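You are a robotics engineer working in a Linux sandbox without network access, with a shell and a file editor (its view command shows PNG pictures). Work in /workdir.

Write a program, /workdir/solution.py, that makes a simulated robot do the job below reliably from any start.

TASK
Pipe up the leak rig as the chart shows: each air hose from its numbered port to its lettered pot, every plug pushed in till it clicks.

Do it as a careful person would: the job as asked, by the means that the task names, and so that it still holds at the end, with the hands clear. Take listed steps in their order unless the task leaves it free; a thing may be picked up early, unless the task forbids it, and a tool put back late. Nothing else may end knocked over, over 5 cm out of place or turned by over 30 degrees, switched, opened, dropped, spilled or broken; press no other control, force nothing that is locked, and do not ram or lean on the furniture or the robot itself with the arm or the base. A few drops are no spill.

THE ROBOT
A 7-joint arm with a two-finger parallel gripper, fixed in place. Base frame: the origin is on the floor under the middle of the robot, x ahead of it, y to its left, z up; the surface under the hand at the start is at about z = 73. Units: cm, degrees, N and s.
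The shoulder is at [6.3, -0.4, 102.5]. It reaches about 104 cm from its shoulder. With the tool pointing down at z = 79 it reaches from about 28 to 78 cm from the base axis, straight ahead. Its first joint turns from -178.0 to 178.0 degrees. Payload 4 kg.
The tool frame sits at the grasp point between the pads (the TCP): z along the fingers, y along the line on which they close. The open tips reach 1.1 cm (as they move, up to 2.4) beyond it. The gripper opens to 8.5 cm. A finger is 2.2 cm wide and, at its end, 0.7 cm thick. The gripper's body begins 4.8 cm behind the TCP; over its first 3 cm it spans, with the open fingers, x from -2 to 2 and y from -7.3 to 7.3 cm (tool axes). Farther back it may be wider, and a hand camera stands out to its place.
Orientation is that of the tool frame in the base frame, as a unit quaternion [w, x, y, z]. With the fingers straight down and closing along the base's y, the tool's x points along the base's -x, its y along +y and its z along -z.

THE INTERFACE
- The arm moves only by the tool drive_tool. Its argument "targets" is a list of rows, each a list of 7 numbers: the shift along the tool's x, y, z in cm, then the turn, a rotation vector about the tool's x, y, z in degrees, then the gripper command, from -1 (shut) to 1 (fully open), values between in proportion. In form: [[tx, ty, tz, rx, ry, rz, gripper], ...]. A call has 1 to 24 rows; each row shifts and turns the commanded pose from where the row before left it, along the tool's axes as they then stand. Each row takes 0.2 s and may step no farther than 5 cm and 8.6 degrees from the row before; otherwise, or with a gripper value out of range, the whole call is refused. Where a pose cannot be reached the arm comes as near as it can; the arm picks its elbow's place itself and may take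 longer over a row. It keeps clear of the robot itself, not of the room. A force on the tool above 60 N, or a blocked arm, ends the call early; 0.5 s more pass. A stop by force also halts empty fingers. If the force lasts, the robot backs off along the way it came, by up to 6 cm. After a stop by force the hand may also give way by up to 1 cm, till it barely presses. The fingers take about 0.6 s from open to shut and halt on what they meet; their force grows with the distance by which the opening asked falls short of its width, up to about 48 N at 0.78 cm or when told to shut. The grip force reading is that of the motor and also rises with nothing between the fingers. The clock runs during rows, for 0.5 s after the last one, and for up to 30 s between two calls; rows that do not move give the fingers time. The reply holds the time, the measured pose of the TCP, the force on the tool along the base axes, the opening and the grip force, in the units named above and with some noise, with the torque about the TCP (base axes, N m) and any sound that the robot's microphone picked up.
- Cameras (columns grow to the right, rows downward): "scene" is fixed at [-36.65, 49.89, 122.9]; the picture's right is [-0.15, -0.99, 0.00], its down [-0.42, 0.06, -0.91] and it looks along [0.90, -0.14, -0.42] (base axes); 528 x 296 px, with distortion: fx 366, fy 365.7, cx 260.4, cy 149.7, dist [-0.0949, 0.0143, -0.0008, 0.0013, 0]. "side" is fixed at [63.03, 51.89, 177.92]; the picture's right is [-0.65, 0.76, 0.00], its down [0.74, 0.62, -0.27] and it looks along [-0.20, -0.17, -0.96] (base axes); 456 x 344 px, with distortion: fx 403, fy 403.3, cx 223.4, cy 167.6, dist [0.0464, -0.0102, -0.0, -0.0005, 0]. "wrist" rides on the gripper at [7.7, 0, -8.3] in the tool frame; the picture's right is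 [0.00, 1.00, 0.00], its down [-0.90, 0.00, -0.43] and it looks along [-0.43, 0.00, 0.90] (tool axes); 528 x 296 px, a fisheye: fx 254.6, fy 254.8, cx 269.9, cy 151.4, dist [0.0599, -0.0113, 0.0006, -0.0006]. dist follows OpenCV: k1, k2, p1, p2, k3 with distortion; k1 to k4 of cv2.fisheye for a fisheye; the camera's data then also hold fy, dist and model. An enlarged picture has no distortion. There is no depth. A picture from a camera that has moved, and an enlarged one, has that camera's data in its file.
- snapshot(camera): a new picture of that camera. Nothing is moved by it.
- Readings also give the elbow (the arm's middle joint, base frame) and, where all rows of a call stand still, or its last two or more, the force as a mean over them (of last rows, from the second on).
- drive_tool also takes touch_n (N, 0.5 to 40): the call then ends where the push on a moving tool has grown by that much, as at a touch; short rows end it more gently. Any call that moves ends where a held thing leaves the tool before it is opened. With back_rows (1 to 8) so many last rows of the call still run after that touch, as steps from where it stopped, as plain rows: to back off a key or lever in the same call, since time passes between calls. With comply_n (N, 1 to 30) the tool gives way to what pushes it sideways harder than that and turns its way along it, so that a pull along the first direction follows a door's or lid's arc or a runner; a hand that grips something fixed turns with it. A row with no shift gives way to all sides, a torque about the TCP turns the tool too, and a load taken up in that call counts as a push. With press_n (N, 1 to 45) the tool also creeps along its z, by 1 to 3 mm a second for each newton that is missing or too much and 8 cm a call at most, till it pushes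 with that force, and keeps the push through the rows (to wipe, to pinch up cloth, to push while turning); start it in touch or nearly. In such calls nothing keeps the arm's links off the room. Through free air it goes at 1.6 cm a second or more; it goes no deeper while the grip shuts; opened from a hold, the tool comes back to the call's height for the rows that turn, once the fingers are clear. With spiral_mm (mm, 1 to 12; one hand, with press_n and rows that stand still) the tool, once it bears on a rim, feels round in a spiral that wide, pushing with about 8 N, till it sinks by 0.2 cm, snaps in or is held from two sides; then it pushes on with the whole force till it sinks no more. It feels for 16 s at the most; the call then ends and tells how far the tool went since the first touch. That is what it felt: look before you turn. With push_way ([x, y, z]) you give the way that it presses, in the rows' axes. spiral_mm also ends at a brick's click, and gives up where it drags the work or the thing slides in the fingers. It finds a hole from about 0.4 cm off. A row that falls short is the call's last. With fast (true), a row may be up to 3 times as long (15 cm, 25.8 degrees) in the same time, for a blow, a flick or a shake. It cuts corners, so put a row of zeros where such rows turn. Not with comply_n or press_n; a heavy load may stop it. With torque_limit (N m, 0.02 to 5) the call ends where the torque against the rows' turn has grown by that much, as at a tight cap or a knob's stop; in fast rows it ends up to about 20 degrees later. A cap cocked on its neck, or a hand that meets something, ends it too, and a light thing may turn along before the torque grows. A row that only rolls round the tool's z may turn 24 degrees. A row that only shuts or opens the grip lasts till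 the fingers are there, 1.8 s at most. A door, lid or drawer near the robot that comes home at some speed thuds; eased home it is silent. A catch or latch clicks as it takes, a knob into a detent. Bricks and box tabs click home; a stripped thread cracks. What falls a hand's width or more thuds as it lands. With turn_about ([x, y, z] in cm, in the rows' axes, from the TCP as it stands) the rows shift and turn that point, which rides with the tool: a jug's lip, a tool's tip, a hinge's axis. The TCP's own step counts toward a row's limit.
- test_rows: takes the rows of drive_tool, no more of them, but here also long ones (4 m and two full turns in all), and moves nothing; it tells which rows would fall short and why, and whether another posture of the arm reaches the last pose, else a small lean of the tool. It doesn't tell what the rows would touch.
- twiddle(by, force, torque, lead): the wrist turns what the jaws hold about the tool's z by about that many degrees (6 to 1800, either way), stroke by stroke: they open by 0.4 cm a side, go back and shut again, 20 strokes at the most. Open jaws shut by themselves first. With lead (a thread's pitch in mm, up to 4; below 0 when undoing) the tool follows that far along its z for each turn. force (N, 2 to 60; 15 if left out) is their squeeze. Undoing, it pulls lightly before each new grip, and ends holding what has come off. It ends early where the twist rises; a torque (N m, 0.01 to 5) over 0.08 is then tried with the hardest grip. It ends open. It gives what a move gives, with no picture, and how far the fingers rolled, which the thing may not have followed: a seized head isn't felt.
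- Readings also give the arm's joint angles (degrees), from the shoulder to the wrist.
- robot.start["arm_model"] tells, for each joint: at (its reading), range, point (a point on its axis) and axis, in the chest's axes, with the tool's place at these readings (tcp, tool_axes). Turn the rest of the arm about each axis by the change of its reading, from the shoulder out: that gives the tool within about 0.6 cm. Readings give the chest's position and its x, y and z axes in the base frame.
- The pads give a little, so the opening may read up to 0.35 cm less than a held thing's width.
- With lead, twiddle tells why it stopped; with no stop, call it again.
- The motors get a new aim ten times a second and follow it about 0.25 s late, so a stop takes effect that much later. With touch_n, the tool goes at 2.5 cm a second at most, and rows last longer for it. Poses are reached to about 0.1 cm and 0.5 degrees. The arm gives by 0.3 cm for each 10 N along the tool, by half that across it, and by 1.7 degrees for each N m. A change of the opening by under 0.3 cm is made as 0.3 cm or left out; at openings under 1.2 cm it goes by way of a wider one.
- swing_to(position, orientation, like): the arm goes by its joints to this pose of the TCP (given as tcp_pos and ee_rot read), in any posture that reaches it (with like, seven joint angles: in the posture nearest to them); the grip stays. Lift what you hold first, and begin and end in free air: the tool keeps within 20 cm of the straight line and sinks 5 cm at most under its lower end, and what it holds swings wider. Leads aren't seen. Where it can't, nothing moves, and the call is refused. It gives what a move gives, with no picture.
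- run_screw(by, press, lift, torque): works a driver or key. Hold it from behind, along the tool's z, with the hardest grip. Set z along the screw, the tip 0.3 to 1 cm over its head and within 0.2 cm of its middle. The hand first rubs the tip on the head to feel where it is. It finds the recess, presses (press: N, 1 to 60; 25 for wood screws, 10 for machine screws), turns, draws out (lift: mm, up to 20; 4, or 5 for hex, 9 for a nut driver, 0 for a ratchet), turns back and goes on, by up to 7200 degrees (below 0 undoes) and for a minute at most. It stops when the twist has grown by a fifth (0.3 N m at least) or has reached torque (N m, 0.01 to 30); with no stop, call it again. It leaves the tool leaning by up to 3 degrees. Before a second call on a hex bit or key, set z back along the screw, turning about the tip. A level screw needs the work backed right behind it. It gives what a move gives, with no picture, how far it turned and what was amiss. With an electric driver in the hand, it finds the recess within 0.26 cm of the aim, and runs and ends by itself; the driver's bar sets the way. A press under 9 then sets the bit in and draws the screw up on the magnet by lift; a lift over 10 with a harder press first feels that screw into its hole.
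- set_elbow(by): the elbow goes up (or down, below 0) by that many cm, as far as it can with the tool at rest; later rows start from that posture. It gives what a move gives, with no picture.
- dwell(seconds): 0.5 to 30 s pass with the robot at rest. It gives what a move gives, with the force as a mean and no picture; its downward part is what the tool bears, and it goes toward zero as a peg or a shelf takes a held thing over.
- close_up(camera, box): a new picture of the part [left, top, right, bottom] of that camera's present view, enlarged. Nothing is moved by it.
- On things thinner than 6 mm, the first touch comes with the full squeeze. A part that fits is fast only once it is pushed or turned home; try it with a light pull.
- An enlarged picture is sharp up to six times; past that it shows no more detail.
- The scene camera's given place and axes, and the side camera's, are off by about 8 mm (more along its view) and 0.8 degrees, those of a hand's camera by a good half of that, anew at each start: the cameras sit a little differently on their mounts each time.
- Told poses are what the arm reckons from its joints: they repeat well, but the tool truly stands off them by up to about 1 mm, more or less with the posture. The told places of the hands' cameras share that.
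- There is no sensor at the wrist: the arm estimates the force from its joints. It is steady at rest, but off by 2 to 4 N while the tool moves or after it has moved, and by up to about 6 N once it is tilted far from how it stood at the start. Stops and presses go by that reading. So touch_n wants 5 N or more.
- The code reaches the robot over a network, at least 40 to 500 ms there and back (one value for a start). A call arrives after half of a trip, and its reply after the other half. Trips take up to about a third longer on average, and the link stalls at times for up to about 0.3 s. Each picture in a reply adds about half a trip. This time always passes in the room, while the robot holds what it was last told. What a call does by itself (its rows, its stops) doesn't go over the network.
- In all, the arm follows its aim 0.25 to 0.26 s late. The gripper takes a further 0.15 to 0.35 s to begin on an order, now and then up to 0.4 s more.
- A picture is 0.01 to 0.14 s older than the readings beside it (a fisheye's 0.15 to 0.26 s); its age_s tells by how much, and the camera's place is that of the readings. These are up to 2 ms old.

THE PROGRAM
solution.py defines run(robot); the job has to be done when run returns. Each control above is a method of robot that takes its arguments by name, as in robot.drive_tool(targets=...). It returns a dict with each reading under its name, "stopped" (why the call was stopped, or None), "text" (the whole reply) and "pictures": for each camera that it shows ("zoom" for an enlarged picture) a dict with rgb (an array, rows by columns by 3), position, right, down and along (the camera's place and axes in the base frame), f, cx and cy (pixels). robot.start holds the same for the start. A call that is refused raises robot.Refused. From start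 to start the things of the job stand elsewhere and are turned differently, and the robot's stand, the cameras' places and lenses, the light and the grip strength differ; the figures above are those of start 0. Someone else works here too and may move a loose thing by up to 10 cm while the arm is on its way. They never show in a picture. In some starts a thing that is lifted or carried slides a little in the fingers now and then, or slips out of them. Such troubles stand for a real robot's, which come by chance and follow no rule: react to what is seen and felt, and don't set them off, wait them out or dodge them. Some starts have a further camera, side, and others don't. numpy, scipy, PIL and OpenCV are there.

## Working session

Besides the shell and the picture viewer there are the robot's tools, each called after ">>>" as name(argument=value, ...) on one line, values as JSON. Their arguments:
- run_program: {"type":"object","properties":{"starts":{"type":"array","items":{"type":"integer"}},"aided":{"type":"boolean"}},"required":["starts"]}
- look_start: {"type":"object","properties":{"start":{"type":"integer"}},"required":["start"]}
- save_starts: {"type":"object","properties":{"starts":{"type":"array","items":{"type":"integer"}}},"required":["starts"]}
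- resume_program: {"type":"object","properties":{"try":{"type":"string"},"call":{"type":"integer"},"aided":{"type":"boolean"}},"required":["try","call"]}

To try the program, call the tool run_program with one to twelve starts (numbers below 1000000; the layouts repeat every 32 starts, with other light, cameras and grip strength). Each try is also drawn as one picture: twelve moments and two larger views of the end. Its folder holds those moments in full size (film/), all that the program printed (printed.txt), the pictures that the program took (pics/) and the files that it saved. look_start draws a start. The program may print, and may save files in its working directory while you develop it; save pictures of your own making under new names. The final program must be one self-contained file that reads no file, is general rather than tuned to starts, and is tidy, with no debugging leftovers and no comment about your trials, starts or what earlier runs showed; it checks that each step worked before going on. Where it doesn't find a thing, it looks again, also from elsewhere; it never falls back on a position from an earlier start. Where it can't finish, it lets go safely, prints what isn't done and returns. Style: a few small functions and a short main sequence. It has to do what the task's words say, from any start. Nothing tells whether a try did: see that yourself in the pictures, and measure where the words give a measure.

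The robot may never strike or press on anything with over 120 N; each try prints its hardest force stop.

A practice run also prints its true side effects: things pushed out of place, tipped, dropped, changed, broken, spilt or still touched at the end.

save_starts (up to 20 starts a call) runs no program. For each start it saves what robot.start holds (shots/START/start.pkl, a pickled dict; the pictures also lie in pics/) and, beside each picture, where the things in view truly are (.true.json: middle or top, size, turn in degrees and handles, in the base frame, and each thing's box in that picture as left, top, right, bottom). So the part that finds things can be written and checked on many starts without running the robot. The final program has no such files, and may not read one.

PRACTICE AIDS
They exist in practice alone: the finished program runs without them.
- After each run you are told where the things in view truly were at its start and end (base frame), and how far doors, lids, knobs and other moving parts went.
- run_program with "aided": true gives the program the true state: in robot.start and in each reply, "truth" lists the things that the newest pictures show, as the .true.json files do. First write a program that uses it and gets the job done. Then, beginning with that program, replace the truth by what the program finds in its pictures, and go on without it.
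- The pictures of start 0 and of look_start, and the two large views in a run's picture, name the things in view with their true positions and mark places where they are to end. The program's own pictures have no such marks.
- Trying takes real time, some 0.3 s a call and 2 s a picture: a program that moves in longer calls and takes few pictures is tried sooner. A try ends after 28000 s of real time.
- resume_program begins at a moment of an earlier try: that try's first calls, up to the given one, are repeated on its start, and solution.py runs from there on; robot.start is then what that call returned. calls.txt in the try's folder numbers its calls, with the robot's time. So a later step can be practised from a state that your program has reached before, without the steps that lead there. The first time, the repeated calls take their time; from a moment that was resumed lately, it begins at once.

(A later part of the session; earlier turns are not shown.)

```bash
cd /workdir && cat build.sh && wc -l src/*.py && cat src/a_base.py src/b_arm.py
```

```text
cd /workdir; cat src/a_base.py src/b_arm.py src/c_see.py src/d_plan.py src/e_act.py > lib.py; cat lib.py src/z_dbg.py $1 > solution.py; python3 -c "import solution"
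  238 src/a_base.py
  170 src/b_arm.py
  393 src/c_see.py
  131 src/d_plan.py
  187 src/e_act.py
   33 src/t_survey.py
   54 src/z_dbg.py
 1206 total
"""Pipe up the leak rig as its chart shows, using the wrist camera.  Units: cm, degrees, N."""
from collections import namedtuple
from functools import cached_property
from itertools import product

import cv2
import numpy as np
from scipy import ndimage
from scipy.optimize import least_squares
from scipy.spatial import ConvexHull, cKDTree
from scipy.spatial.transform import Rotation

UP = np.array([0.0, 0.0, 1.0])
COLOURS = ("red", "yellow", "green", "blue", "black")

# The rig, in its own frame: origin on the table under port 3, x along the ports, y toward the pots.
SOCKETS = {name: np.array([6.0 * (i - 2), y, z])
           for names, y, z in (("12345", 0.0, 4.05), ("ABCDE", 13.0, 6.05)) for i, name in enumerate(names)}
# Its solid parts stand on the table: x, y, half length, half width, rounding, height.
RIG_PARTS = [(0, 6, 15.7, 10.9, 0, 0.8), (0, -1, 14, 2.8, 0, 4.05), (14.7, 5, 1.2, 3, 0.4, 2.6),
             *[(x, y, 0, 0, 0.7, 1.4) for x in (-14.5, 14.5) for y in (-3.8, 15.8)],
             *[(*SOCKETS[pot][:2], 0, 0, 2.5, 6.05) for pot in "ABCDE"]]

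# The chart's board, in its own frame: origin at the middle of its foot, x along it, y up its slope.
CHART_LEAN, CHART_HALF, CHART_TOP, CHART_DEPTH = 30.0, 21.0, 30.6, 19.3
CHART_DOTS = {name: (-17.6 + 4.825 * i, y)
              for names, y in (("12345", 8.2), ("ABCDE", 20.6)) for i, name in enumerate(names)}

# A plug, along its axis from its middle toward its nose.
TIP, FRONT, BACK, TAIL = 2.3, 1.1, -1.65, -2.3
BARREL_RADIUS, NOSE_RADIUS = 0.75, 0.34

CAMERA_AT, CAMERA_TILT = np.array([7.7, 0.0, -8.3]), 25.5
FULL_OPENING = 8.5

Plug = namedtuple("Plug", "colour centre axis quality")
Hold = namedtuple("Hold", "centre axis")   # a plug's pose in the tool frame
Grasp = namedtuple("Grasp", "plug hold opening tool q cost")


class Trouble(Exception):
    """A step did not work."""


# ---------------------------------------------------------------- geometry

def norm(v):
    return np.linalg.norm(v, axis=-1)


def unit(v):
    return v / np.maximum(norm(v), 1e-9)[..., None]


def across(v, axis):
    """The part of v at right angles to a unit axis."""
    return v - axis * np.sum(v * axis, axis=-1, keepdims=True)


def frame(z, x):
    """Axes (as columns) with the given z, and x as near to the given one as can be."""
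    z = unit(z)
    z, x = np.broadcast_arrays(z, unit(across(x, z)))
    return np.stack([x, np.cross(z, x), z], axis=-1)


def heading(degrees):
    angle = np.radians(degrees)
    return np.stack([np.cos(angle), np.sin(angle), np.zeros_like(angle)], axis=-1)


def bearing(v):
    return np.degrees(np.arctan2(v[..., 1], v[..., 0]))


def turn(rotvec):
    """The rotation matrix of a rotation vector in degrees."""
    return Rotation.from_rotvec(rotvec, degrees=True).as_matrix()


def turn_between(start, goal):
    """The rotation vector, in degrees about the axes of start, that leads to goal."""
    return Rotation.from_matrix(start.T @ goal).as_rotvec(degrees=True)


def grid(*ranges):
    """All combinations of the given values, one to a row."""
    return np.stack(np.meshgrid(*ranges, indexing="ij"), axis=-1).reshape(-1, len(ranges)).astype(float)


def hand_spheres(opening):
    """The hand as spheres (x, y, z, radius) in the tool frame."""
    y = opening / 2
    half = [*[(x, y + 0.33, z, 0.33) for x in (-0.78, 0, 0.78) for z in (2.02, 1.2, 0.4, -0.4, -1.1)],
            *[(x, y + 0.85, z, 0.5) for x in (-0.6, 0.6) for z in (1.3, 0.3, -0.7)],
            *[(x, y + out, -2.3, 1.0) for x in (-0.4, 0.4) for out in (1.0, 2.1)],
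            (0, y / 2 + 1.3, -4.7, 1.7), (0, y / 2 + 3.4, -4.7, 1.7), (0, 1.6, -7.0, 2.0), (0, 4.7, -7.3, 2.0),
            (0, 2.3, -10, 2.3), (-4.2, 0.6, -9.7, 1.5), (-4.2, 0.6, -11.3, 1.5), (5.6, 2.6, -15.5, 2.4)]
    middle = [(8.2, 0, -10, 2.0), (6, 0, -12.5, 1.6), (0, 0, -12.5, 3.9), (0, 0, -17, 4.4),
              (0, 0, -22, 4.6), (0, 0, -27, 5.0), (0, 0, -31, 5.5)]
    return np.vstack([half, np.array(half) * [1, -1, 1, 1], middle])


class Chain:
    """The arm's kinematics, for many postures at once."""

    SWIVELS = (-70, -50, -30, -15, 0, 15, 30, 50, 70)

    def __init__(self, start):
        model, chest = start["arm_model"], np.array(start["chest axes"]).T
        self.rest = np.array(model["at"])
        self.low, self.high = np.array(model["range"]).T
        self.points = np.array(model["point"]) @ chest.T + start["chest position"]
        self.axes = unit(np.array(model["axis"]) @ chest.T)
        self.tcp = chest @ model["tcp"] + start["chest position"]
        self.tool = chest @ np.array(model["tool_axes"]).T
        tcp, self.upright_tool, joints, axes = (value[0] for value in self.forward(np.zeros((1, 7))))
        self.shoulder = np.append(joints[0, :2], joints[1, 2])
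        self.upper, self.fore, self.hand = np.diff([*joints[1::2, 2], tcp[2]])
        self.signs = np.sign(axes.sum(axis=1))

    def forward(self, q):
        """The TCP, the tool's axes, and each joint's point and axis."""
        rotation, shift, joints, axes = np.tile(np.eye(3), (len(q), 1, 1)), 0.0, [], []
        for angle, point, axis in zip((q - self.rest).T, self.points, self.axes):
            joints.append(rotation @ point + shift)
            axes.append(rotation @ axis)
            rotation = rotation @ turn(np.outer(angle, axis))
            shift = joints[-1] - rotation @ point
        return rotation @ self.tcp + shift, rotation @ self.tool, np.stack(joints, 1), np.stack(axes, 1)

    def rough_postures(self, tcp, tool, swivel, flip):
        """The closed-form solution for an arm without sideways offsets."""
        reach = tcp - self.hand * tool[..., 2] - self.shoulder
        length, along = norm(reach), unit(reach)
        cosine = (self.upper ** 2 + length ** 2 - self.fore ** 2) / (2 * self.upper * length)
        cosine = np.clip(cosine, -0.999, 0.999)[:, None]
        out = np.einsum("nij,nj->ni", turn(along * swivel[:, None]), unit(across(UP, along)))
        upper = frame(along * cosine + out * np.sqrt(1 - cosine ** 2), -out)
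        fore = np.einsum("nij,ni->nj", upper, reach) - self.upper * UP
        bend = np.degrees(np.arctan2(fore[:, 0], fore[:, 2]))
        wrist = (upper @ turn(np.outer(bend, [0, 1, 0]))).transpose(0, 2, 1) @ tool @ self.upright_tool.T

        def angles(m, mirrored):
            sign = np.where(mirrored, -1.0, 1.0)
            return np.degrees([np.arctan2(sign * m[:, 1, 2], sign * m[:, 0, 2]),
                               sign * np.arccos(np.clip(m[:, 2, 2], -1, 1)),
                               np.arctan2(sign * m[:, 2, 1], -sign * m[:, 2, 0])]).T
        backward = np.sum(upper[:, :2, 2] * along[:, :2], axis=1) < 0
        return np.column_stack([angles(upper, backward), bend, angles(wrist, flip)]) * self.signs

    def refine(self, q, tcp, tool, point=np.zeros(3), turn_weight=1.0, steps=4):
        """Newton steps that bring a point of the tool to a place, and the error that is left."""
        for _ in range(steps):
            at, axes_at, joints, axes = self.forward(q)
            at = at + axes_at @ point
            rotation = Rotation.from_matrix(tool @ axes_at.transpose(0, 2, 1)).as_rotvec()
            error = np.hstack([(tcp - at) / 30, rotation * turn_weight])
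            jacobian = np.concatenate([np.cross(axes, at[:, None] - joints) / 30, axes * turn_weight], axis=2)
            gram = jacobian.transpose(0, 2, 1) @ jacobian + 1e-3 / turn_weight * np.eye(6)
            step = np.degrees(jacobian @ np.linalg.solve(gram, error[..., None]))[..., 0]
            q = np.clip(q + step.clip(-15, 15), self.low + 3, self.high - 3)
        return q, norm(error)

    def postures(self, tcp, tool):
        """Postures that reach the poses: the pose's index, the joint angles and how awkward they are."""
        index, swivel, flip = grid(range(len(tcp)), self.SWIVELS, (0, 1)).T
        index = index.astype(int)
        tcp, tool = tcp[index], tool[index]
        q = self.rough_postures(tcp, tool, swivel, flip > 0)
        q, error = self.refine(q, tcp, tool)
        room = np.minimum(q - self.low, self.high - q)
        room[:, 3] = np.minimum(q[:, 3] - 12, room[:, 3])
        awkward = (np.sum(np.clip(1 - room / 25, 0, 1) ** 2, axis=1) * 3 + (swivel / 70) ** 2
                   + np.clip(1 - np.abs(q[:, 5]) / 25, 0, 1) + np.clip(np.abs(q[:, 4]) / 60 - 1.5, 0, 2))
        good = (error < 0.003) & (room.min(axis=1) > 4)
        return index[good], q[good], awkward[good]


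# ---------------------------------------------------------------- what stands on the table

class Bench:
    """What is known of the rig, the chart and the hoses."""

    def __init__(self, table):
        self.origin, self.axes = UP * table, np.eye(3)
        self.found = False
        self.chart = None       # origin and axes of the board
        self.seated = {}        # socket name -> colour
        self.hoses = {}         # colour -> points seen on that hose
        self.last_seen = {}     # colour -> where a loose plug of it was
        self.edges = None       # half planes round the part of the table that is known

    def world(self, points):
        return np.asarray(points, float) @ self.axes.T + self.origin

    def local(self, points):
        return (points - self.origin) @ self.axes

    def socket(self, name):
        return self.world(SOCKETS[name])

    def inland(self, points):
        """How far the points are within the part of the table that is known."""
        return -(points[..., :2] @ self.edges[:, :2].T + self.edges[:, 2]).max(axis=-1)

    def distance(self, points, table=True):
        """How far the points are from the table, the rig, the seated plugs and the chart."""
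        x, y, z = np.moveaxis(self.local(points).astype(np.float32), -1, 0)
        nearest = z if table else np.inf
        plugs = [(*SOCKETS[name][:2], 0, 0, BARREL_RADIUS, SOCKETS[name][2] + FRONT - TAIL) for name in self.seated]
        for px, py, half_x, half_y, rounding, top in (RIG_PARTS if self.found else []) + plugs:
            out_x, out_y = np.abs(x - px) - half_x, np.abs(y - py) - half_y
            side = np.hypot(out_x.clip(0), out_y.clip(0)) + np.maximum(out_x, out_y).clip(None, 0) - rounding
            gap = np.hypot(side.clip(0), (z - top).clip(0)) + np.maximum(side, z - top).clip(None, 0)
            nearest = np.minimum(nearest, gap)
        top = CHART_TOP * np.cos(np.radians(CHART_LEAN))
        if self.chart is None:
            return np.minimum(nearest, z - top)
        offset, axes = points - self.chart[0], self.chart[1]
        behind = offset @ np.cross(UP, axes[:, 0])
        faces = [offset @ axes[:, 2], np.abs(offset @ axes[:, 0]) - CHART_HALF, z - top, behind - CHART_DEPTH]
        return np.minimum(nearest, np.max(faces, axis=0) - 0.7)

    def brushing(self, centres, radii, soft):
        """How deep the spheres reach into the soft points, summed over the last axis."""
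        if not len(soft):
            return np.zeros(centres.shape[:-2])
        gap = cKDTree(soft).query(centres, distance_upper_bound=radii.max() + 1)[0]
        return np.clip(radii - gap, 0, 1.5).sum(axis=-1)

    def soft(self, without=None):
        return np.vstack([np.empty((0, 3)), *[points for colour, points in self.hoses.items() if colour != without]])


def placed(spheres, tcp, tool):
    """The centres of tool-frame spheres at each of the poses."""
    return spheres[:, :3] @ np.swapaxes(tool, -1, -2) + tcp[..., None, :]


# ---------------------------------------------------------------- moving

class Arm:
    """Moves the robot, and keeps the pose and the opening last asked of it."""

    def __init__(self, robot, bench):
        self.robot, self.bench, self.chain = robot, bench, Chain(robot.start)
        self.opening = min(robot.start["grip_width"], FULL_OPENING)
        self.camera_error = np.zeros(6)
        self.heard = ""
        self.take(robot.start)
        self.aim = self.tcp, self.tool

    def take(self, reply):
        self.reply = reply
        self.tcp, self.q = np.array(reply["tcp_pos"]), np.array(reply["joint angles"])
        self.tool = Rotation.from_quat(np.roll(reply["ee_rot"], -1)).as_matrix()
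        self.force = np.array(reply.get("mean force", reply["force"]))
        self.width = reply["grip_width"]
        self.heard += str(reply.get("heard", ""))

    def line(self, tcp, tool=None, opening=None, still=0, **options):
        """Go straight to a pose; tell whether nothing stopped the move."""
        start, start_tool = self.aim
        tool = start_tool if tool is None else tool
        self.opening = self.opening if opening is None else opening
        rotation, grip = turn_between(start_tool, tool), self.opening / FULL_OPENING * 2 - 1
        count = int(max(norm(tcp - start) / 1.5, norm(rotation) / 6)) + 1
        rows = [[*(tcp - start) @ start_tool @ turn(rotation * i / count) / count, *rotation / count, grip]
                for i in range(count)] + [[0, 0, 0, 0, 0, 0, grip]] * still
        for first in range(0, len(rows), 24):
            self.take(self.robot.drive_tool(targets=np.array(rows[first:first + 24], float).tolist(), **options))
            if self.reply["stopped"] or "out of reach" in self.reply["text"]:
                self.aim = self.tcp, self.tool
                return False
        self.aim = tcp, tool
        return True

    def grip(self, opening):
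        self.line(self.aim[0], opening=opening, still=2)

    def swing(self, q):
        """Go straight through joint space, in hops short enough for the robot to keep to that way."""
        count = int(np.abs(q - self.q).max() / 60) + 1
        hops = np.linspace(self.q, q, count + 1)[1:]
        for hop, tcp, tool in zip(hops, *self.chain.forward(hops)[:2]):
            orientation = np.roll(Rotation.from_matrix(tool).as_quat(), 1)
            try:
                self.take(self.robot.swing_to(position=tcp.tolist(), orientation=orientation.tolist(),
                                              like=hop.tolist()))
            except self.robot.Refused as refusal:
                raise Trouble(f"the arm can't swing there: {refusal}") from refusal
            self.aim = tcp, tool
            if self.reply["stopped"]:
                self.aim = self.tcp, self.tool
                raise Trouble(f"a swing was stopped: {self.reply['stopped']}")

    def spheres(self, q):
        """The hand and the forearm as spheres: their centres in each posture, and their radii."""
        tcp, tool, joints, _ = self.chain.forward(q)
        hand = hand_spheres(max(self.opening, self.width))
        part = np.linspace(0, 0.8, 5)[:, None]
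        forearm = joints[:, None, 3] * (1 - part) + joints[:, None, 5] * part
        return np.concatenate([placed(hand, tcp, tool), forearm], axis=1), np.append(hand[:, 3], [6.0] * len(part))

    def forearm_room(self, q):
        centres, radii = self.spheres(q)
        return (self.bench.distance(centres[:, -8:]) - radii[-8:]).min(axis=1)

    def hazard(self, q, margin):
        """A cost for coming within the margin of solid things, and a lesser one for hoses."""
        centres, radii = self.spheres(q)
        lack = np.clip(margin - (self.bench.distance(centres) - radii).min(axis=1), 0, None)
        return 20 * lack + 0.3 * self.bench.brushing(centres, radii + margin, self.bench.soft())

    def effort(self, q, start=None):
        return norm((q - (self.q if start is None else start)) * [1.5, 1.5, 1, 1, 0.8, 0.8, 0.6]) / 100

    def travel(self, q):
        """Go to a posture through free air, by a detour if the straight way is not clear."""
        def cost(vias):
            path = np.concatenate([np.linspace(self.q, vias, 14)[1:], np.linspace(vias, q, 14)[1:-1]])
            return self.hazard(path.reshape(-1, 7), 2.0).reshape(len(path), -1)
        vias = (self.q + q)[None] / 2
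        allowed = self.hazard(np.array([self.q, q]), 2.0).max() + 0.2
        if cost(vias).max() > allowed:
            scatter = np.random.default_rng(0).normal(size=(200, 7)) * np.linspace(8, 40, 200)[:, None]
            vias = np.clip(vias + scatter, self.chain.low + 10, self.chain.high - 10)
            hazards = cost(vias)
            best = np.argmin(hazards.sum(axis=0) + self.effort(vias) + self.effort(vias, q))
            if hazards[:, best].max() > allowed + 20:
                raise Trouble("no clear way for the arm")
            self.swing(vias[best])
        self.swing(q)

    def best_posture(self, tcp, tool, costs=0.0, margin=2.0, start=None):
        """Of several poses, the index of the easiest one to go to, its posture and its cost; or None."""
        tcp, tool = np.reshape(tcp, (-1, 3)), np.reshape(tool, (-1, 3, 3))
        index, q, awkward = self.chain.postures(tcp, tool)
        if not len(q):
            return None
        hazard = self.hazard(q, margin) if margin else 100.0 * (self.forearm_room(q) < 1)
        total = np.broadcast_to(costs, len(tcp))[index] + awkward + self.effort(q, start) + hazard
        total[hazard > 20] = np.inf
        best = np.argmin(total)
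        return (index[best], q[best], total[best]) if np.isfinite(total[best]) else None

    def carry(self, hold, places, shares, goal):
        """Take the held plug through the places while the posture turns, by those shares, into the goal."""
        nearer = unit((self.chain.shoulder - places[-1]) * [1, 1, 0])
        knots = np.arange(len(places) + 1)
        steps = np.linspace(0, len(places), 4 * len(places) + 1)
        start = self.tcp + self.tool @ hold.centre
        path = np.array([np.interp(steps, knots, line) for line in np.vstack([start, places]).T]).T
        blend = self.q + np.outer(np.interp(steps, knots, [0, *shares]), goal - self.q)
        bulge = np.minimum(np.minimum(steps, steps[::-1]), 1)[:, None]
        for shift in (0 * UP, 3 * nearer + 2 * UP, 7 * nearer + 4 * UP, 12 * nearer + 5 * UP):
            q = self.chain.refine(blend, path + shift * bulge, self.chain.forward(blend)[1], hold.centre, 0.3, 12)[0]
            centres, radii = self.spheres(q[1:-1])
            if (self.bench.distance(centres) - radii).min() > 0.4:
                break
        else:
            raise Trouble("no clear way to carry the plug")
        q[-1], at_rest = goal, self.force
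        for posture in q[2::2]:
            self.swing(posture)
            if self.width < BARREL_RADIUS:
                raise Trouble("the plug slipped out of the fingers")
            if norm(self.force - at_rest) > 16:
                raise Trouble("the hose caught on something")

    def picture(self, box):
        self.take(self.robot.dwell(seconds=0.7))
        zoom = self.robot.close_up(camera="wrist", box=[float(edge) for edge in box])["pictures"]["zoom"]
        return View(zoom, self.tcp, self.tool, self.width).corrected(self.camera_error)

    def picture_at(self, point, field):
        """A picture of the field (a radius) round a point near the fingers."""
        lens = self.robot.start["pictures"]["wrist"]
        local = ((point - self.tcp) @ self.tool - CAMERA_AT) @ turn([0, -CAMERA_TILT, 0])
        middle = [lens["cx"], lens["cy"]] + lens["f"] * np.arctan2([local[1], -local[0]], local[2])
        half = lens["f"] * np.arctan2(field, norm(local))
        middle = np.clip(middle, half, np.array(lens["rgb"].shape[1::-1]) - half - 1)
        return self.picture([*(middle - half), *(middle + half)])

    def look(self, target, direction, distance, field, roll=None):
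        """A picture of the field (a radius) round the target, from about that direction; or None."""
        swerves = np.vstack([np.zeros(3), heading(np.arange(0, 360, 60)) * 0.2])
        choice = grid(np.arange(0, 360, 30), range(len(swerves)), (0, 7, 14))
        along = unit(unit(direction) + swerves[choice[:, 1].astype(int)])
        tool = frame(along, heading(choice[:, 0])) @ turn([0, CAMERA_TILT, 0])
        tcp = target - along * (distance + choice[:, 2:]) - tool @ CAMERA_AT
        costs = 2.0 * (choice[:, 1] > 0) + choice[:, 2] / 4
        if roll is not None:
            costs = costs + 4 * (1 - heading(choice[:, 0]) @ heading(roll))
        for _ in range(3):
            best = self.best_posture(tcp, tool, costs, margin=3.0)
            if best is None:
                break
            try:
                self.travel(best[1])
            except Trouble:
                costs[np.abs(choice[:, 0] - choice[best[0], 0]) < 45] = np.inf
                continue
            lens = self.robot.start["pictures"]["wrist"]
            half = min(135, lens["f"] * np.arctan2(field, distance + choice[best[0], 2]))
            return self.picture([lens["cx"] - half, lens["cy"] - half, lens["cx"] + half, lens["cy"] + half])
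        return None
```

```bash
cd /workdir && cat src/c_see.py
```

```text
# ---------------------------------------------------------------- seeing

class View:
    """An enlarged picture of the wrist camera, with the tool's pose when it was taken."""

    def __init__(self, picture, tcp, tool, opening):
        self.rgb = picture["rgb"].astype(np.float32)
        self.f, self.centre = picture["f"], np.array([picture["cx"], picture["cy"]])
        self.tcp, self.tool, self.opening = tcp, tool, opening
        self.told = np.array(picture["position"]), frame(np.array(picture["along"]), np.array(picture["right"]))
        self.position, self.axes = self.told

    def corrected(self, error):
        """Allow for the way the camera sits on its mount: a shift and a turn in the tool frame."""
        self.position = self.told[0] + self.tool @ error[:3]
        self.axes = turn(self.tool @ error[3:]) @ self.told[1]
        return self

    def project(self, points):
        local = (points - self.position) @ self.axes
        return local[..., :2] / np.maximum(local[..., 2:], 0.1) * self.f + self.centre

    def ray(self, pixels):
        flat = (pixels - self.centre) / self.f
        return unit(np.concatenate([flat, np.ones_like(flat[..., :1])], axis=-1) @ self.axes.T)

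    def on_level(self, pixels, height):
        ray = self.ray(pixels)
        return self.position + ray * (height - self.position[2]) / ray[..., 2:]

    def scale(self, points):
        """Pixels to a cm at these points."""
        return self.f / np.maximum((points - self.position) @ self.axes[:, 2], 0.1)

    def sample(self, image, points, outside=0.0):
        """The image's values where the points show."""
        x, y = np.moveaxis(np.rint(self.project(points)).astype(int), -1, 0)
        inside = (x >= 0) & (y >= 0) & (x < image.shape[1]) & (y < image.shape[0])
        values = image[y * inside, x * inside].astype(np.float32)
        values[~inside] = outside
        return values

    @cached_property
    def balanced(self):
        """The picture relative to its paler half, which takes out brightness and colour cast."""
        pixels = self.rgb[::4, ::4].reshape(-1, 3)
        lowest = pixels.min(axis=1)
        return cv2.GaussianBlur(self.rgb, (0, 0), 0.6) / np.median(pixels[lowest >= np.percentile(lowest, 60)], axis=0)

    @cached_property
    def paint(self):
        """For each hose colour, for brass and for teal: how far each pixel has it, from 0 to 1."""
        red, green, blue = np.moveaxis(self.balanced + 0.04, -1, 0)
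        brass = ramp(red / blue, 1.2, 1.6) * ramp(green / blue, 1.15, 1.4) * ramp(red / green, 0.9, 1.05)
        most, least = self.balanced.max(axis=-1), self.balanced.min(axis=-1)
        return {"red": ramp(red / green, 1.35, 1.85) * ramp(green / blue, 1.7, 1.4),
                "yellow": brass, "brass": brass,
                "green": ramp(green / red, 1.1, 1.45) * ramp(green / blue, 1.08, 1.35),
                "blue": ramp(blue / red, 1.15, 1.55) * ramp(blue / green, 1.08, 1.28),
                "black": ramp(most, 0.68, 0.45) * ramp(most - least, 0.17, 0.1),
                "teal": ramp(green / red, 1.25, 1.5) * ramp(blue / green, 1.35, 1.25) * ramp(blue / green, 0.9, 1.0)}

    @cached_property
    def clear(self):
        """1 where the fingers don't hide the scene."""
        mask, spheres = np.ones(self.rgb.shape[:2], np.uint8), hand_spheres(self.opening)
        for side in (-1, 1):
            finger = spheres[(spheres[:, 1] * side > 0) & (spheres[:, 2] > -3)]
            corners = (finger[:, None, :3] + grid(*[(-1, 1)] * 3) * finger[:, None, 3:]).reshape(-1, 3)
            corners[:, 2] = np.minimum(corners[:, 2], 2.5 - 1.1 * (self.opening / FULL_OPENING) ** 3)
            pixels = self.project(corners @ self.tool.T + self.tcp).clip(-3000, 3000)
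            cv2.fillConvexPoly(mask, cv2.convexHull(pixels.astype(np.int32)), 0)
        return mask


def ramp(value, low, high):
    return np.clip((value - low) / (high - low), 0, 1)


def rings(view):
    """The pixels of the holes that have a brass ring round them."""
    red, green, blue = np.moveaxis(view.rgb + 4, -1, 0)
    brass = (np.minimum(red, green * 1.15) - blue) / red
    found = []
    for level in np.median(brass) + np.array([0.25, 0.33, 0.41]):
        contours, links = cv2.findContours((brass > level).astype(np.uint8), cv2.RETR_CCOMP, cv2.CHAIN_APPROX_NONE)
        for contour in (c for i, c in enumerate(contours) if links[0, i, 3] < 0 and len(c) >= 14):
            (x, y), size, _ = cv2.fitEllipse(contour)
            if min(size) < max(5, max(size) / 1.7) or cv2.contourArea(contour) < 0.7 * size[0] * size[1]:
                continue
            rows, columns = np.ogrid[:red.shape[0], :red.shape[1]]
            rows, columns = np.nonzero(np.hypot(columns - x, rows - y) < 0.37 * max(size))
            values = red[rows, columns]
            bright = np.percentile(values, 85)
            dark = np.clip(0.8 * bright - values, 0, 0.3 * bright)
            if dark.sum() > 0.03 * bright * len(values):
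                hole = np.array([columns @ dark, rows @ dark]) / dark.sum()
                if norm(hole - (x, y)) < 0.12 * max(size) and all(norm(hole - other) > 4 for other in found):
                    found.append(hole)
    return np.reshape(found, (-1, 2))


def match_rig(view, table):
    """The rig's origin and bearing from the pattern of its rings in one picture, or None."""
    model, holes = np.array(list(SOCKETS.values())), rings(view)
    if len(holes) < 7:
        return None
    levels = view.on_level(holes[:, None], table + model[:, 2:])
    best = (6.0, None)
    for i, j, k in product(range(len(holes)), range(len(holes)), (0, 1, 2, 5, 6, 7)):
        step = levels[j, k + 2] - levels[i, k]
        if abs(norm(step) - 12) < 0.8:
            axes = frame(UP, step)
            origin = (levels[i, k] + levels[j, k + 2]) / 2 - axes @ model[k + 1]
            misses = norm(levels - (model @ axes.T + origin)).min(axis=0)
            score = np.clip(1 - (misses / 1.5) ** 2, 0, 1).sum() + 0.5 * unit(origin * [1, 1, 0]) @ axes[:, 1]
            if score > best[0]:
                best = (score, (origin, axes))
    return best[1]


def find_rig(arm, bench):
    """Look down from high up, first where the hand is and then farther round."""
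    first = bearing(arm.tcp)
    for radius, offset in product((58, 45, 70), (0, 28, -28, 56, -56, 84, -84)):
        spot = heading(first + offset) * radius + UP * bench.origin[2]
        view = arm.look(spot, 0.2 * unit(spot * [1, 1, 0]) - UP, 50, 32)
        match = view and match_rig(view, bench.origin[2])
        if match:
            (bench.origin, bench.axes), bench.found = match, True
            return
    raise Trouble("the rig was not found")


def measure_rig(arm, bench):
    """Fit the rig's pose, and the camera's error, to the rings seen from several sides."""
    model, sightings = np.array(list(SOCKETS.values())), []
    for x, y, distance, roll in ((0, 0.1, 34, 90), (0.5, 0.1, 32, 0), (0, 0.6, 30, 90), (-0.5, 0.1, 32, 180),
                                 (0, 0, 28, 220), (0, 0.3, 38, -30), (0, -0.2, 28, 10)):
        view = arm.look(bench.world([0, 6.5, 5]), bench.axes @ [x, y, -1], distance, 17,
                        roll + bearing(bench.axes[:, 0]))
        for hole in rings(view) if view else []:
            misses = norm(view.project(bench.world(model)) - hole) / view.scale(bench.world(model))
            if misses.min() < 2.2:
                sightings.append((view, model[misses.argmin()], hole))
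    if len(sightings) < 25:
        raise Trouble("too few of the rig's sockets were seen")

    def errors(x):
        rows = []
        for view, socket, hole in sightings:
            point = frame(UP, heading(x[3])) @ socket + x[:3]
            rows.append((view.corrected(x[4:]).project(point) - hole) / view.scale(point))
        return np.append(rows, x[4:] * 0.02)
    fit = least_squares(errors, [*bench.origin, bearing(bench.axes[:, 0]), *np.zeros(6)], loss="soft_l1", f_scale=0.03)
    bench.origin, bench.axes, arm.camera_error = fit.x[:3], frame(UP, heading(fit.x[3])), fit.x[4:]
    print("rig", fit.x.round(3), len(sightings), np.median(np.abs(fit.fun)), np.abs(fit.fun).max())
    if np.median(np.abs(fit.fun)) > 0.06:
        raise Trouble("the sockets seen don't fit the rig")


def board_axes(bearings):
    along = heading(bearings)
    lean = np.radians(CHART_LEAN)
    return frame(np.cross(along, UP) * np.cos(lean) + UP * np.sin(lean), along)


def match_chart(view, bench):
    """The pose of the board that fits its teal header, white face and ten dots best, and how well."""
    teal, pale = view.paint["teal"], ramp(view.balanced.min(axis=-1), 0.5, 0.75)
    span = np.linspace(-20.3, 20.3, 9)
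    marks = [(teal, grid(span, (27.4, 30.0)), 1), (1 - teal, grid(span, (26.2, 31.3)), 0.5),
             (1 - teal, grid((-21.7, 21.7), (27.6, 29.8)), 0.5), (pale, grid(span, (1.6, 26.2)), 0.7),
             (1 - pale, np.array(list(CHART_DOTS.values())), 1)]
    best = np.append(bench.world([0, 32, 0])[:2], bearing(bench.axes[:, 0]))
    for reach, step, swivel, blur in ((36, 2, 44, 5), (3, 0.5, 6, 2), (0.8, 0.2, 1.6, 1)):
        shifts = np.arange(-reach, reach + step / 2, step)
        poses = best + grid(shifts, shifts, np.arange(-swivel, swivel + step, 2 * step))
        origins, axes = np.insert(poses[:, :2], 2, bench.origin[2], axis=1), board_axes(poses[:, 2])
        score = 0
        for image, spots, weight in marks:
            points = spots @ axes[..., :2].transpose(0, 2, 1) + origins[:, None]
            shown = view.sample(view.clear, points)
            values = view.sample(cv2.GaussianBlur(image, (0, 0), blur), points) * shown
            score += weight * values.sum(axis=1) / (0.8 * shown.sum(axis=1) + 0.2 * len(spots))
        best = poses[score.argmax()]
    return (origins[score.argmax()], axes[score.argmax()]), score.max() / sum(mark[2] for mark in marks)


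def read_dots(view, chart):
    """For each colour the port and the pot that its line joins, or None if the dots aren't plain."""
    dots = chart[0] + np.array(list(CHART_DOTS.values())) @ chart[1][:, :2].T
    around = dots[:, None] + grid(*[(-0.3, 0, 0.3)] * 2) @ chart[1][:, :2].T
    shares = np.array([view.sample(view.paint[colour] * view.clear, around).mean(axis=1) for colour in COLOURS])
    ends = [[name for name, best, share in zip(CHART_DOTS, shares.argmax(axis=0), row) if best == i and share > 0.5]
            for i, row in enumerate(shares)]
    if all(len(pair) == 2 and pair[0].isdigit() and pair[1].isalpha() for pair in ends):
        return dict(zip(COLOURS, ends))
    return None


def find_chart(arm, bench):
    """Look behind the rig for the chart's board."""
    for x, slope in product((-5, -30, 20), (0.7, 1.1)):
        view = arm.look(bench.world([x, 36, 12]), bench.axes @ [0, 1, -slope], 58, 38, bearing(bench.axes[:, 1]))
        chart, score = match_chart(view, bench) if view else (None, 0)
        if score > 0.75:
            bench.chart = chart
            return
    raise Trouble("the chart was not found")


def read_chart(arm, bench):
    """Which port and pot each hose joins."""
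    for distance, slope, side in ((52, 0.3, 0), (46, 0.6, 0), (52, 0.3, 0.4), (52, 0.3, -0.4), (60, 0.8, 0)):
        origin, axes = bench.chart
        view = arm.look(origin + axes @ [-2, 15, 0], axes @ [side, 0, -1] - slope * UP, distance, 28, bearing(axes[:, 1]))
        chart, score = match_chart(view, bench) if view else (None, 0)
        routes = score > 0.8 and read_dots(view, chart)
        if routes:
            bench.chart = chart
            return routes
    raise Trouble("the chart could not be read")


def silhouette(origin, rays, centre, axis, blur):
    """How far each ray meets a plug's colour and its brass; centre and axis may hold several poses."""
    offset, cosine = centre - origin, axis @ rays.T
    sine = np.sqrt(np.clip(1 - cosine ** 2, 1e-3, 1))
    aside = np.abs(np.cross(axis, offset) @ rays.T) / sine
    along = (cosine * (offset @ rays.T) - np.sum(axis * offset, axis=-1, keepdims=True)) / sine

    def part(start, end, radius):
        rim = np.sqrt(np.clip(radius ** 2 - aside ** 2, 0, None)) * np.abs(cosine)
        inside = np.minimum(radius - aside, rim + np.minimum(end * sine - along, along - start * sine))
        return ramp(inside, -blur, blur)
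    barrel, away = part(BACK, FRONT, BARREL_RADIUS), cosine > 0
    nose = np.maximum(part(FRONT, TIP - 0.15, NOSE_RADIUS), part(FRONT, TIP, 0.2)) * (1 - barrel * away)
    hose = part(TAIL - 1.4, TAIL, 0.22)
    tail = part(TAIL, BACK, 0.36) * (1 - np.where(away, hose, barrel))
    brass = np.maximum(nose, tail)
    return np.maximum(barrel, hose) * (1 - brass), brass


class Patch:
    """The pixels round a plug in one view."""

    def __init__(self, view, colour, spacing, centre, axis=None):
        steps = np.arange(-4, 4, spacing)
        points = centre + grid(steps, steps) @ view.axes[:, :2].T
        if axis is not None:
            points = points[norm(across(across(points - centre, view.axes[:, 2]), unit(across(axis, view.axes[:, 2])))) < 1.5]
        points = points[(view.sample(view.clear, points) > 0) & (norm(points - centre) < 4)]
        self.origin, self.rays, self.area = view.position, view.ray(np.rint(view.project(points))), spacing ** 2
        blur = spacing * view.scale(centre) / 2
        self.seen = [view.sample(cv2.GaussianBlur(view.paint[name], (0, 0), blur), points) for name in (colour, "brass")]
        self.blur, self.like_brass = spacing * 1.1, colour == "yellow"

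    def expected(self, centre, axis):
        colour, brass = silhouette(self.origin, self.rays, centre, axis, self.blur)
        return (colour + brass,) * 2 if self.like_brass else (colour, brass)

    def errors(self, centre, axis):
        return np.concatenate([(expected - seen) * weight for expected, seen, weight
                               in zip(self.expected(centre, axis), self.seen, (1.0, 1.5))], axis=-1)

    def agreement(self, centre, axis):
        """Areas seen and expected: of the colour, of the brass, and of a bare margin round the plug."""
        colour, brass = silhouette(self.origin, self.rays, centre, axis, 0.02)
        margin = (sum(silhouette(self.origin, self.rays, centre, axis, 0.5)) > 0) & (colour + brass == 0)
        return np.array([[colour @ self.seen[0], brass @ self.seen[1], margin @ (1 - self.seen[0])],
                         [colour.sum(), brass.sum(), margin.sum()]]) * self.area


def quality(patches, centre, axis):
    """From 0 to 1: how well a plug at this pose shows in the patches."""
    seen, expected = sum(patch.agreement(centre, axis) for patch in patches)
    return np.prod(ramp(seen / (expected + 0.05), np.array([0.45, 0.1, 0.1]), np.array([0.93, 0.7, 0.85])))


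def fit_plug(views, plug, stiffness=0.1, spacings=(0.16, 0.07)):
    """Move a plug's pose till its outline fits the views; the stiffness holds it to where it was."""
    sideways = frame(plug.axis, np.cross(plug.axis, [0.36, 0.48, 0.8]))[:, :2]
    x = np.zeros(5)

    def pose(x):
        return plug.centre + x[:3], unit(plug.axis + sideways @ x[3:] / 2)
    for spacing in spacings:
        patches = [Patch(view, plug.colour, spacing, *pose(x)) for view in views]
        x = least_squares(lambda x: np.concatenate([*[p.errors(*pose(x)) * spacing for p in patches], x * stiffness]),
                          x, max_nfev=15, ftol=1e-4).x
    return Plug(plug.colour, *pose(x), quality(patches, *pose(x)))


def plug_at(views, colour, middle):
    """The plug whose barrel has its middle about here."""
    axes = np.vstack([heading(np.arange(0, 360, 12 / np.cos(tilt))) * np.cos(tilt) + UP * np.sin(tilt)
                      for tilt in np.radians([-84, -66, -48, -30, -14, 0, 20, 45])])
    centres = middle - axes * (FRONT + BACK) / 2
    cost = sum(np.sum(Patch(view, colour, 0.3, middle).errors(centres, axes) ** 2, axis=1) for view in views)
    best = fit_plug(views, Plug(colour, centres[cost.argmin()], axes[cost.argmin()], 0), spacings=(0.16,))
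    return fit_plug(views, best) if best.quality > 0.1 else best


def depths(view, colour, pixels_per_cm):
    """For each pixel: how far it lies inside (above 0) or outside the slim things of that colour."""
    mask = ((view.paint[colour] > 0.5) & (view.clear > 0)).astype(np.uint8)
    size = int(3.8 * pixels_per_cm) | 1
    mask -= cv2.morphologyEx(mask, cv2.MORPH_OPEN, np.ones((size, size), np.uint8))
    mask = cv2.morphologyEx(mask, cv2.MORPH_CLOSE, np.ones((3, 3), np.uint8))
    return cv2.distanceTransform(mask, cv2.DIST_L2, 5) - cv2.distanceTransform(1 - mask, cv2.DIST_L2, 5)


def plugs_among(views, bench, colour, cores):
    """The plugs that explain the points at which the views show something thick."""
    fits = []
    while len(cores) and len(fits) < 12:
        middle = cores[cKDTree(cores).query_ball_point(cores, 0.9, return_length=True).argmax()]
        plug = plug_at(views, colour, middle)
        room = bench.distance(plug.centre + np.outer([BACK, FRONT, TIP], plug.axis)) - [0.4, 0.4, -0.3]
        fits.append(plug._replace(quality=plug.quality * (room.min() > 0)))
        taken = norm(cores - middle) < 0.8
        if fits[-1].quality > 0.8:
            taken |= (norm(across(cores - plug.centre, plug.axis)) < 1.0) & (norm(cores - plug.centre) < 2.6)
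        cores = cores[~taken]
    plugs = []
    for plug in sorted(fits, key=lambda fit: -fit.quality):
        if plug.quality > 0.4 and all(norm(plug.centre - other.centre) > 1.3 for other in plugs):
            plugs.append(plug)
    return plugs[:2]


def read_scene(views, bench, spot, field, wanted):
    """The loose plugs of the wanted colours round the spot; the bench learns where all hoses run."""
    steps = np.arange(-field, field, 0.4)
    voxels = grid(steps, steps, np.arange(0.3, 22 if bench.seated else 9, 0.4))
    voxels = voxels[norm(voxels[:, :2]) < field] + [*spot[:2], bench.origin[2]]
    visible = np.array([view.sample(view.clear, voxels) > 0 for view in views])
    voxels, visible = voxels[visible.sum(axis=0) >= 2], visible[:, visible.sum(axis=0) >= 2]
    depth = np.array([view.sample(np.dstack([depths(view, colour, view.scale(spot)) for colour in COLOURS]), voxels).T
                      / view.scale(voxels) for view in views])
    plugs = []
    for colour, inside in zip(COLOURS, depth.transpose(1, 0, 2)):
        near = voxels[np.all(visible & (inside > -0.15), axis=0)]
        known = bench.hoses.get(colour, np.empty((0, 3)))
        unseen = ~np.all([view.sample(view.clear, known) for view in views], axis=0)
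        bench.hoses[colour] = np.vstack([known[unseen | (norm((known - spot)[:, :2]) > field)],
                                         near[bench.distance(near) > 0.15]])
        if colour in wanted:
            thick = np.where(visible, ramp(inside, 0.25, 0.55), 0.4)
            cores = voxels[(thick.mean(axis=0) > 0.6) & (np.sort(thick, axis=0)[-2] > 0.6)]
            plugs += plugs_among(views, bench, colour, cores[bench.distance(cores) > 0.4])
    return plugs


def scan(arm, bench, spot, field, wanted):
    """Look at a spot from three sides and return the loose plugs of the wanted colours."""
    away, views = bearing(spot - arm.chain.shoulder), []
    if arm.opening < FULL_OPENING:
        arm.grip(FULL_OPENING)
    for angle, tilt in ((0, 0.55), (105, 0.35), (-105, 0.35), (60, 0.7), (-60, 0.7)):
        view = arm.look(spot, heading(away + angle) * tilt - UP, max(28, 1.8 * field), field)
        views += [view] if view else []
        if len(views) == 3:
            plugs = read_scene(views, bench, spot, field, wanted)
            bench.last_seen.update({plug.colour: plug.centre for plug in reversed(plugs)})
            return plugs
    return []


def survey(arm, bench):
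    """Look either side of the rig for the hoses; where they lie, there is table."""
    for side in (-1, 1):
        scan(arm, bench, bench.world([side * 29, 7, 0]), 22, COLOURS)
    low = bench.soft()[bench.soft()[:, 2] < bench.origin[2] + 1]
    lying = low[cKDTree(low).query_ball_point(low, 1.0, return_length=True) > 4] if len(low) else low
    plate = bench.world(grid((-15.7, 15.7), (-4.9, 16.9), (0,)))
    bench.edges = ConvexHull(np.vstack([plate, bench.chart[0], lying])[:, :2]).equations


def find_plugs(arm, bench, colour):
    """The loose plugs of a hose: first where it was last seen, then all round the rig."""
    places = [(bench.world([x, y, 0]), 22) for x, y in ((0, 6), (-29, 7), (29, 7), (0, 26), (30, 28), (50, 8))]
    last = bench.last_seen.get(colour)
    if last is not None:
        places = [(last, 13), (last, 22)] + sorted(places, key=lambda place: norm(place[0] - last))
    for spot, field in places:
        plugs = scan(arm, bench, spot, field, [colour])
        if plugs:
            return plugs
    raise Trouble(f"no loose {colour} plug was found")
```

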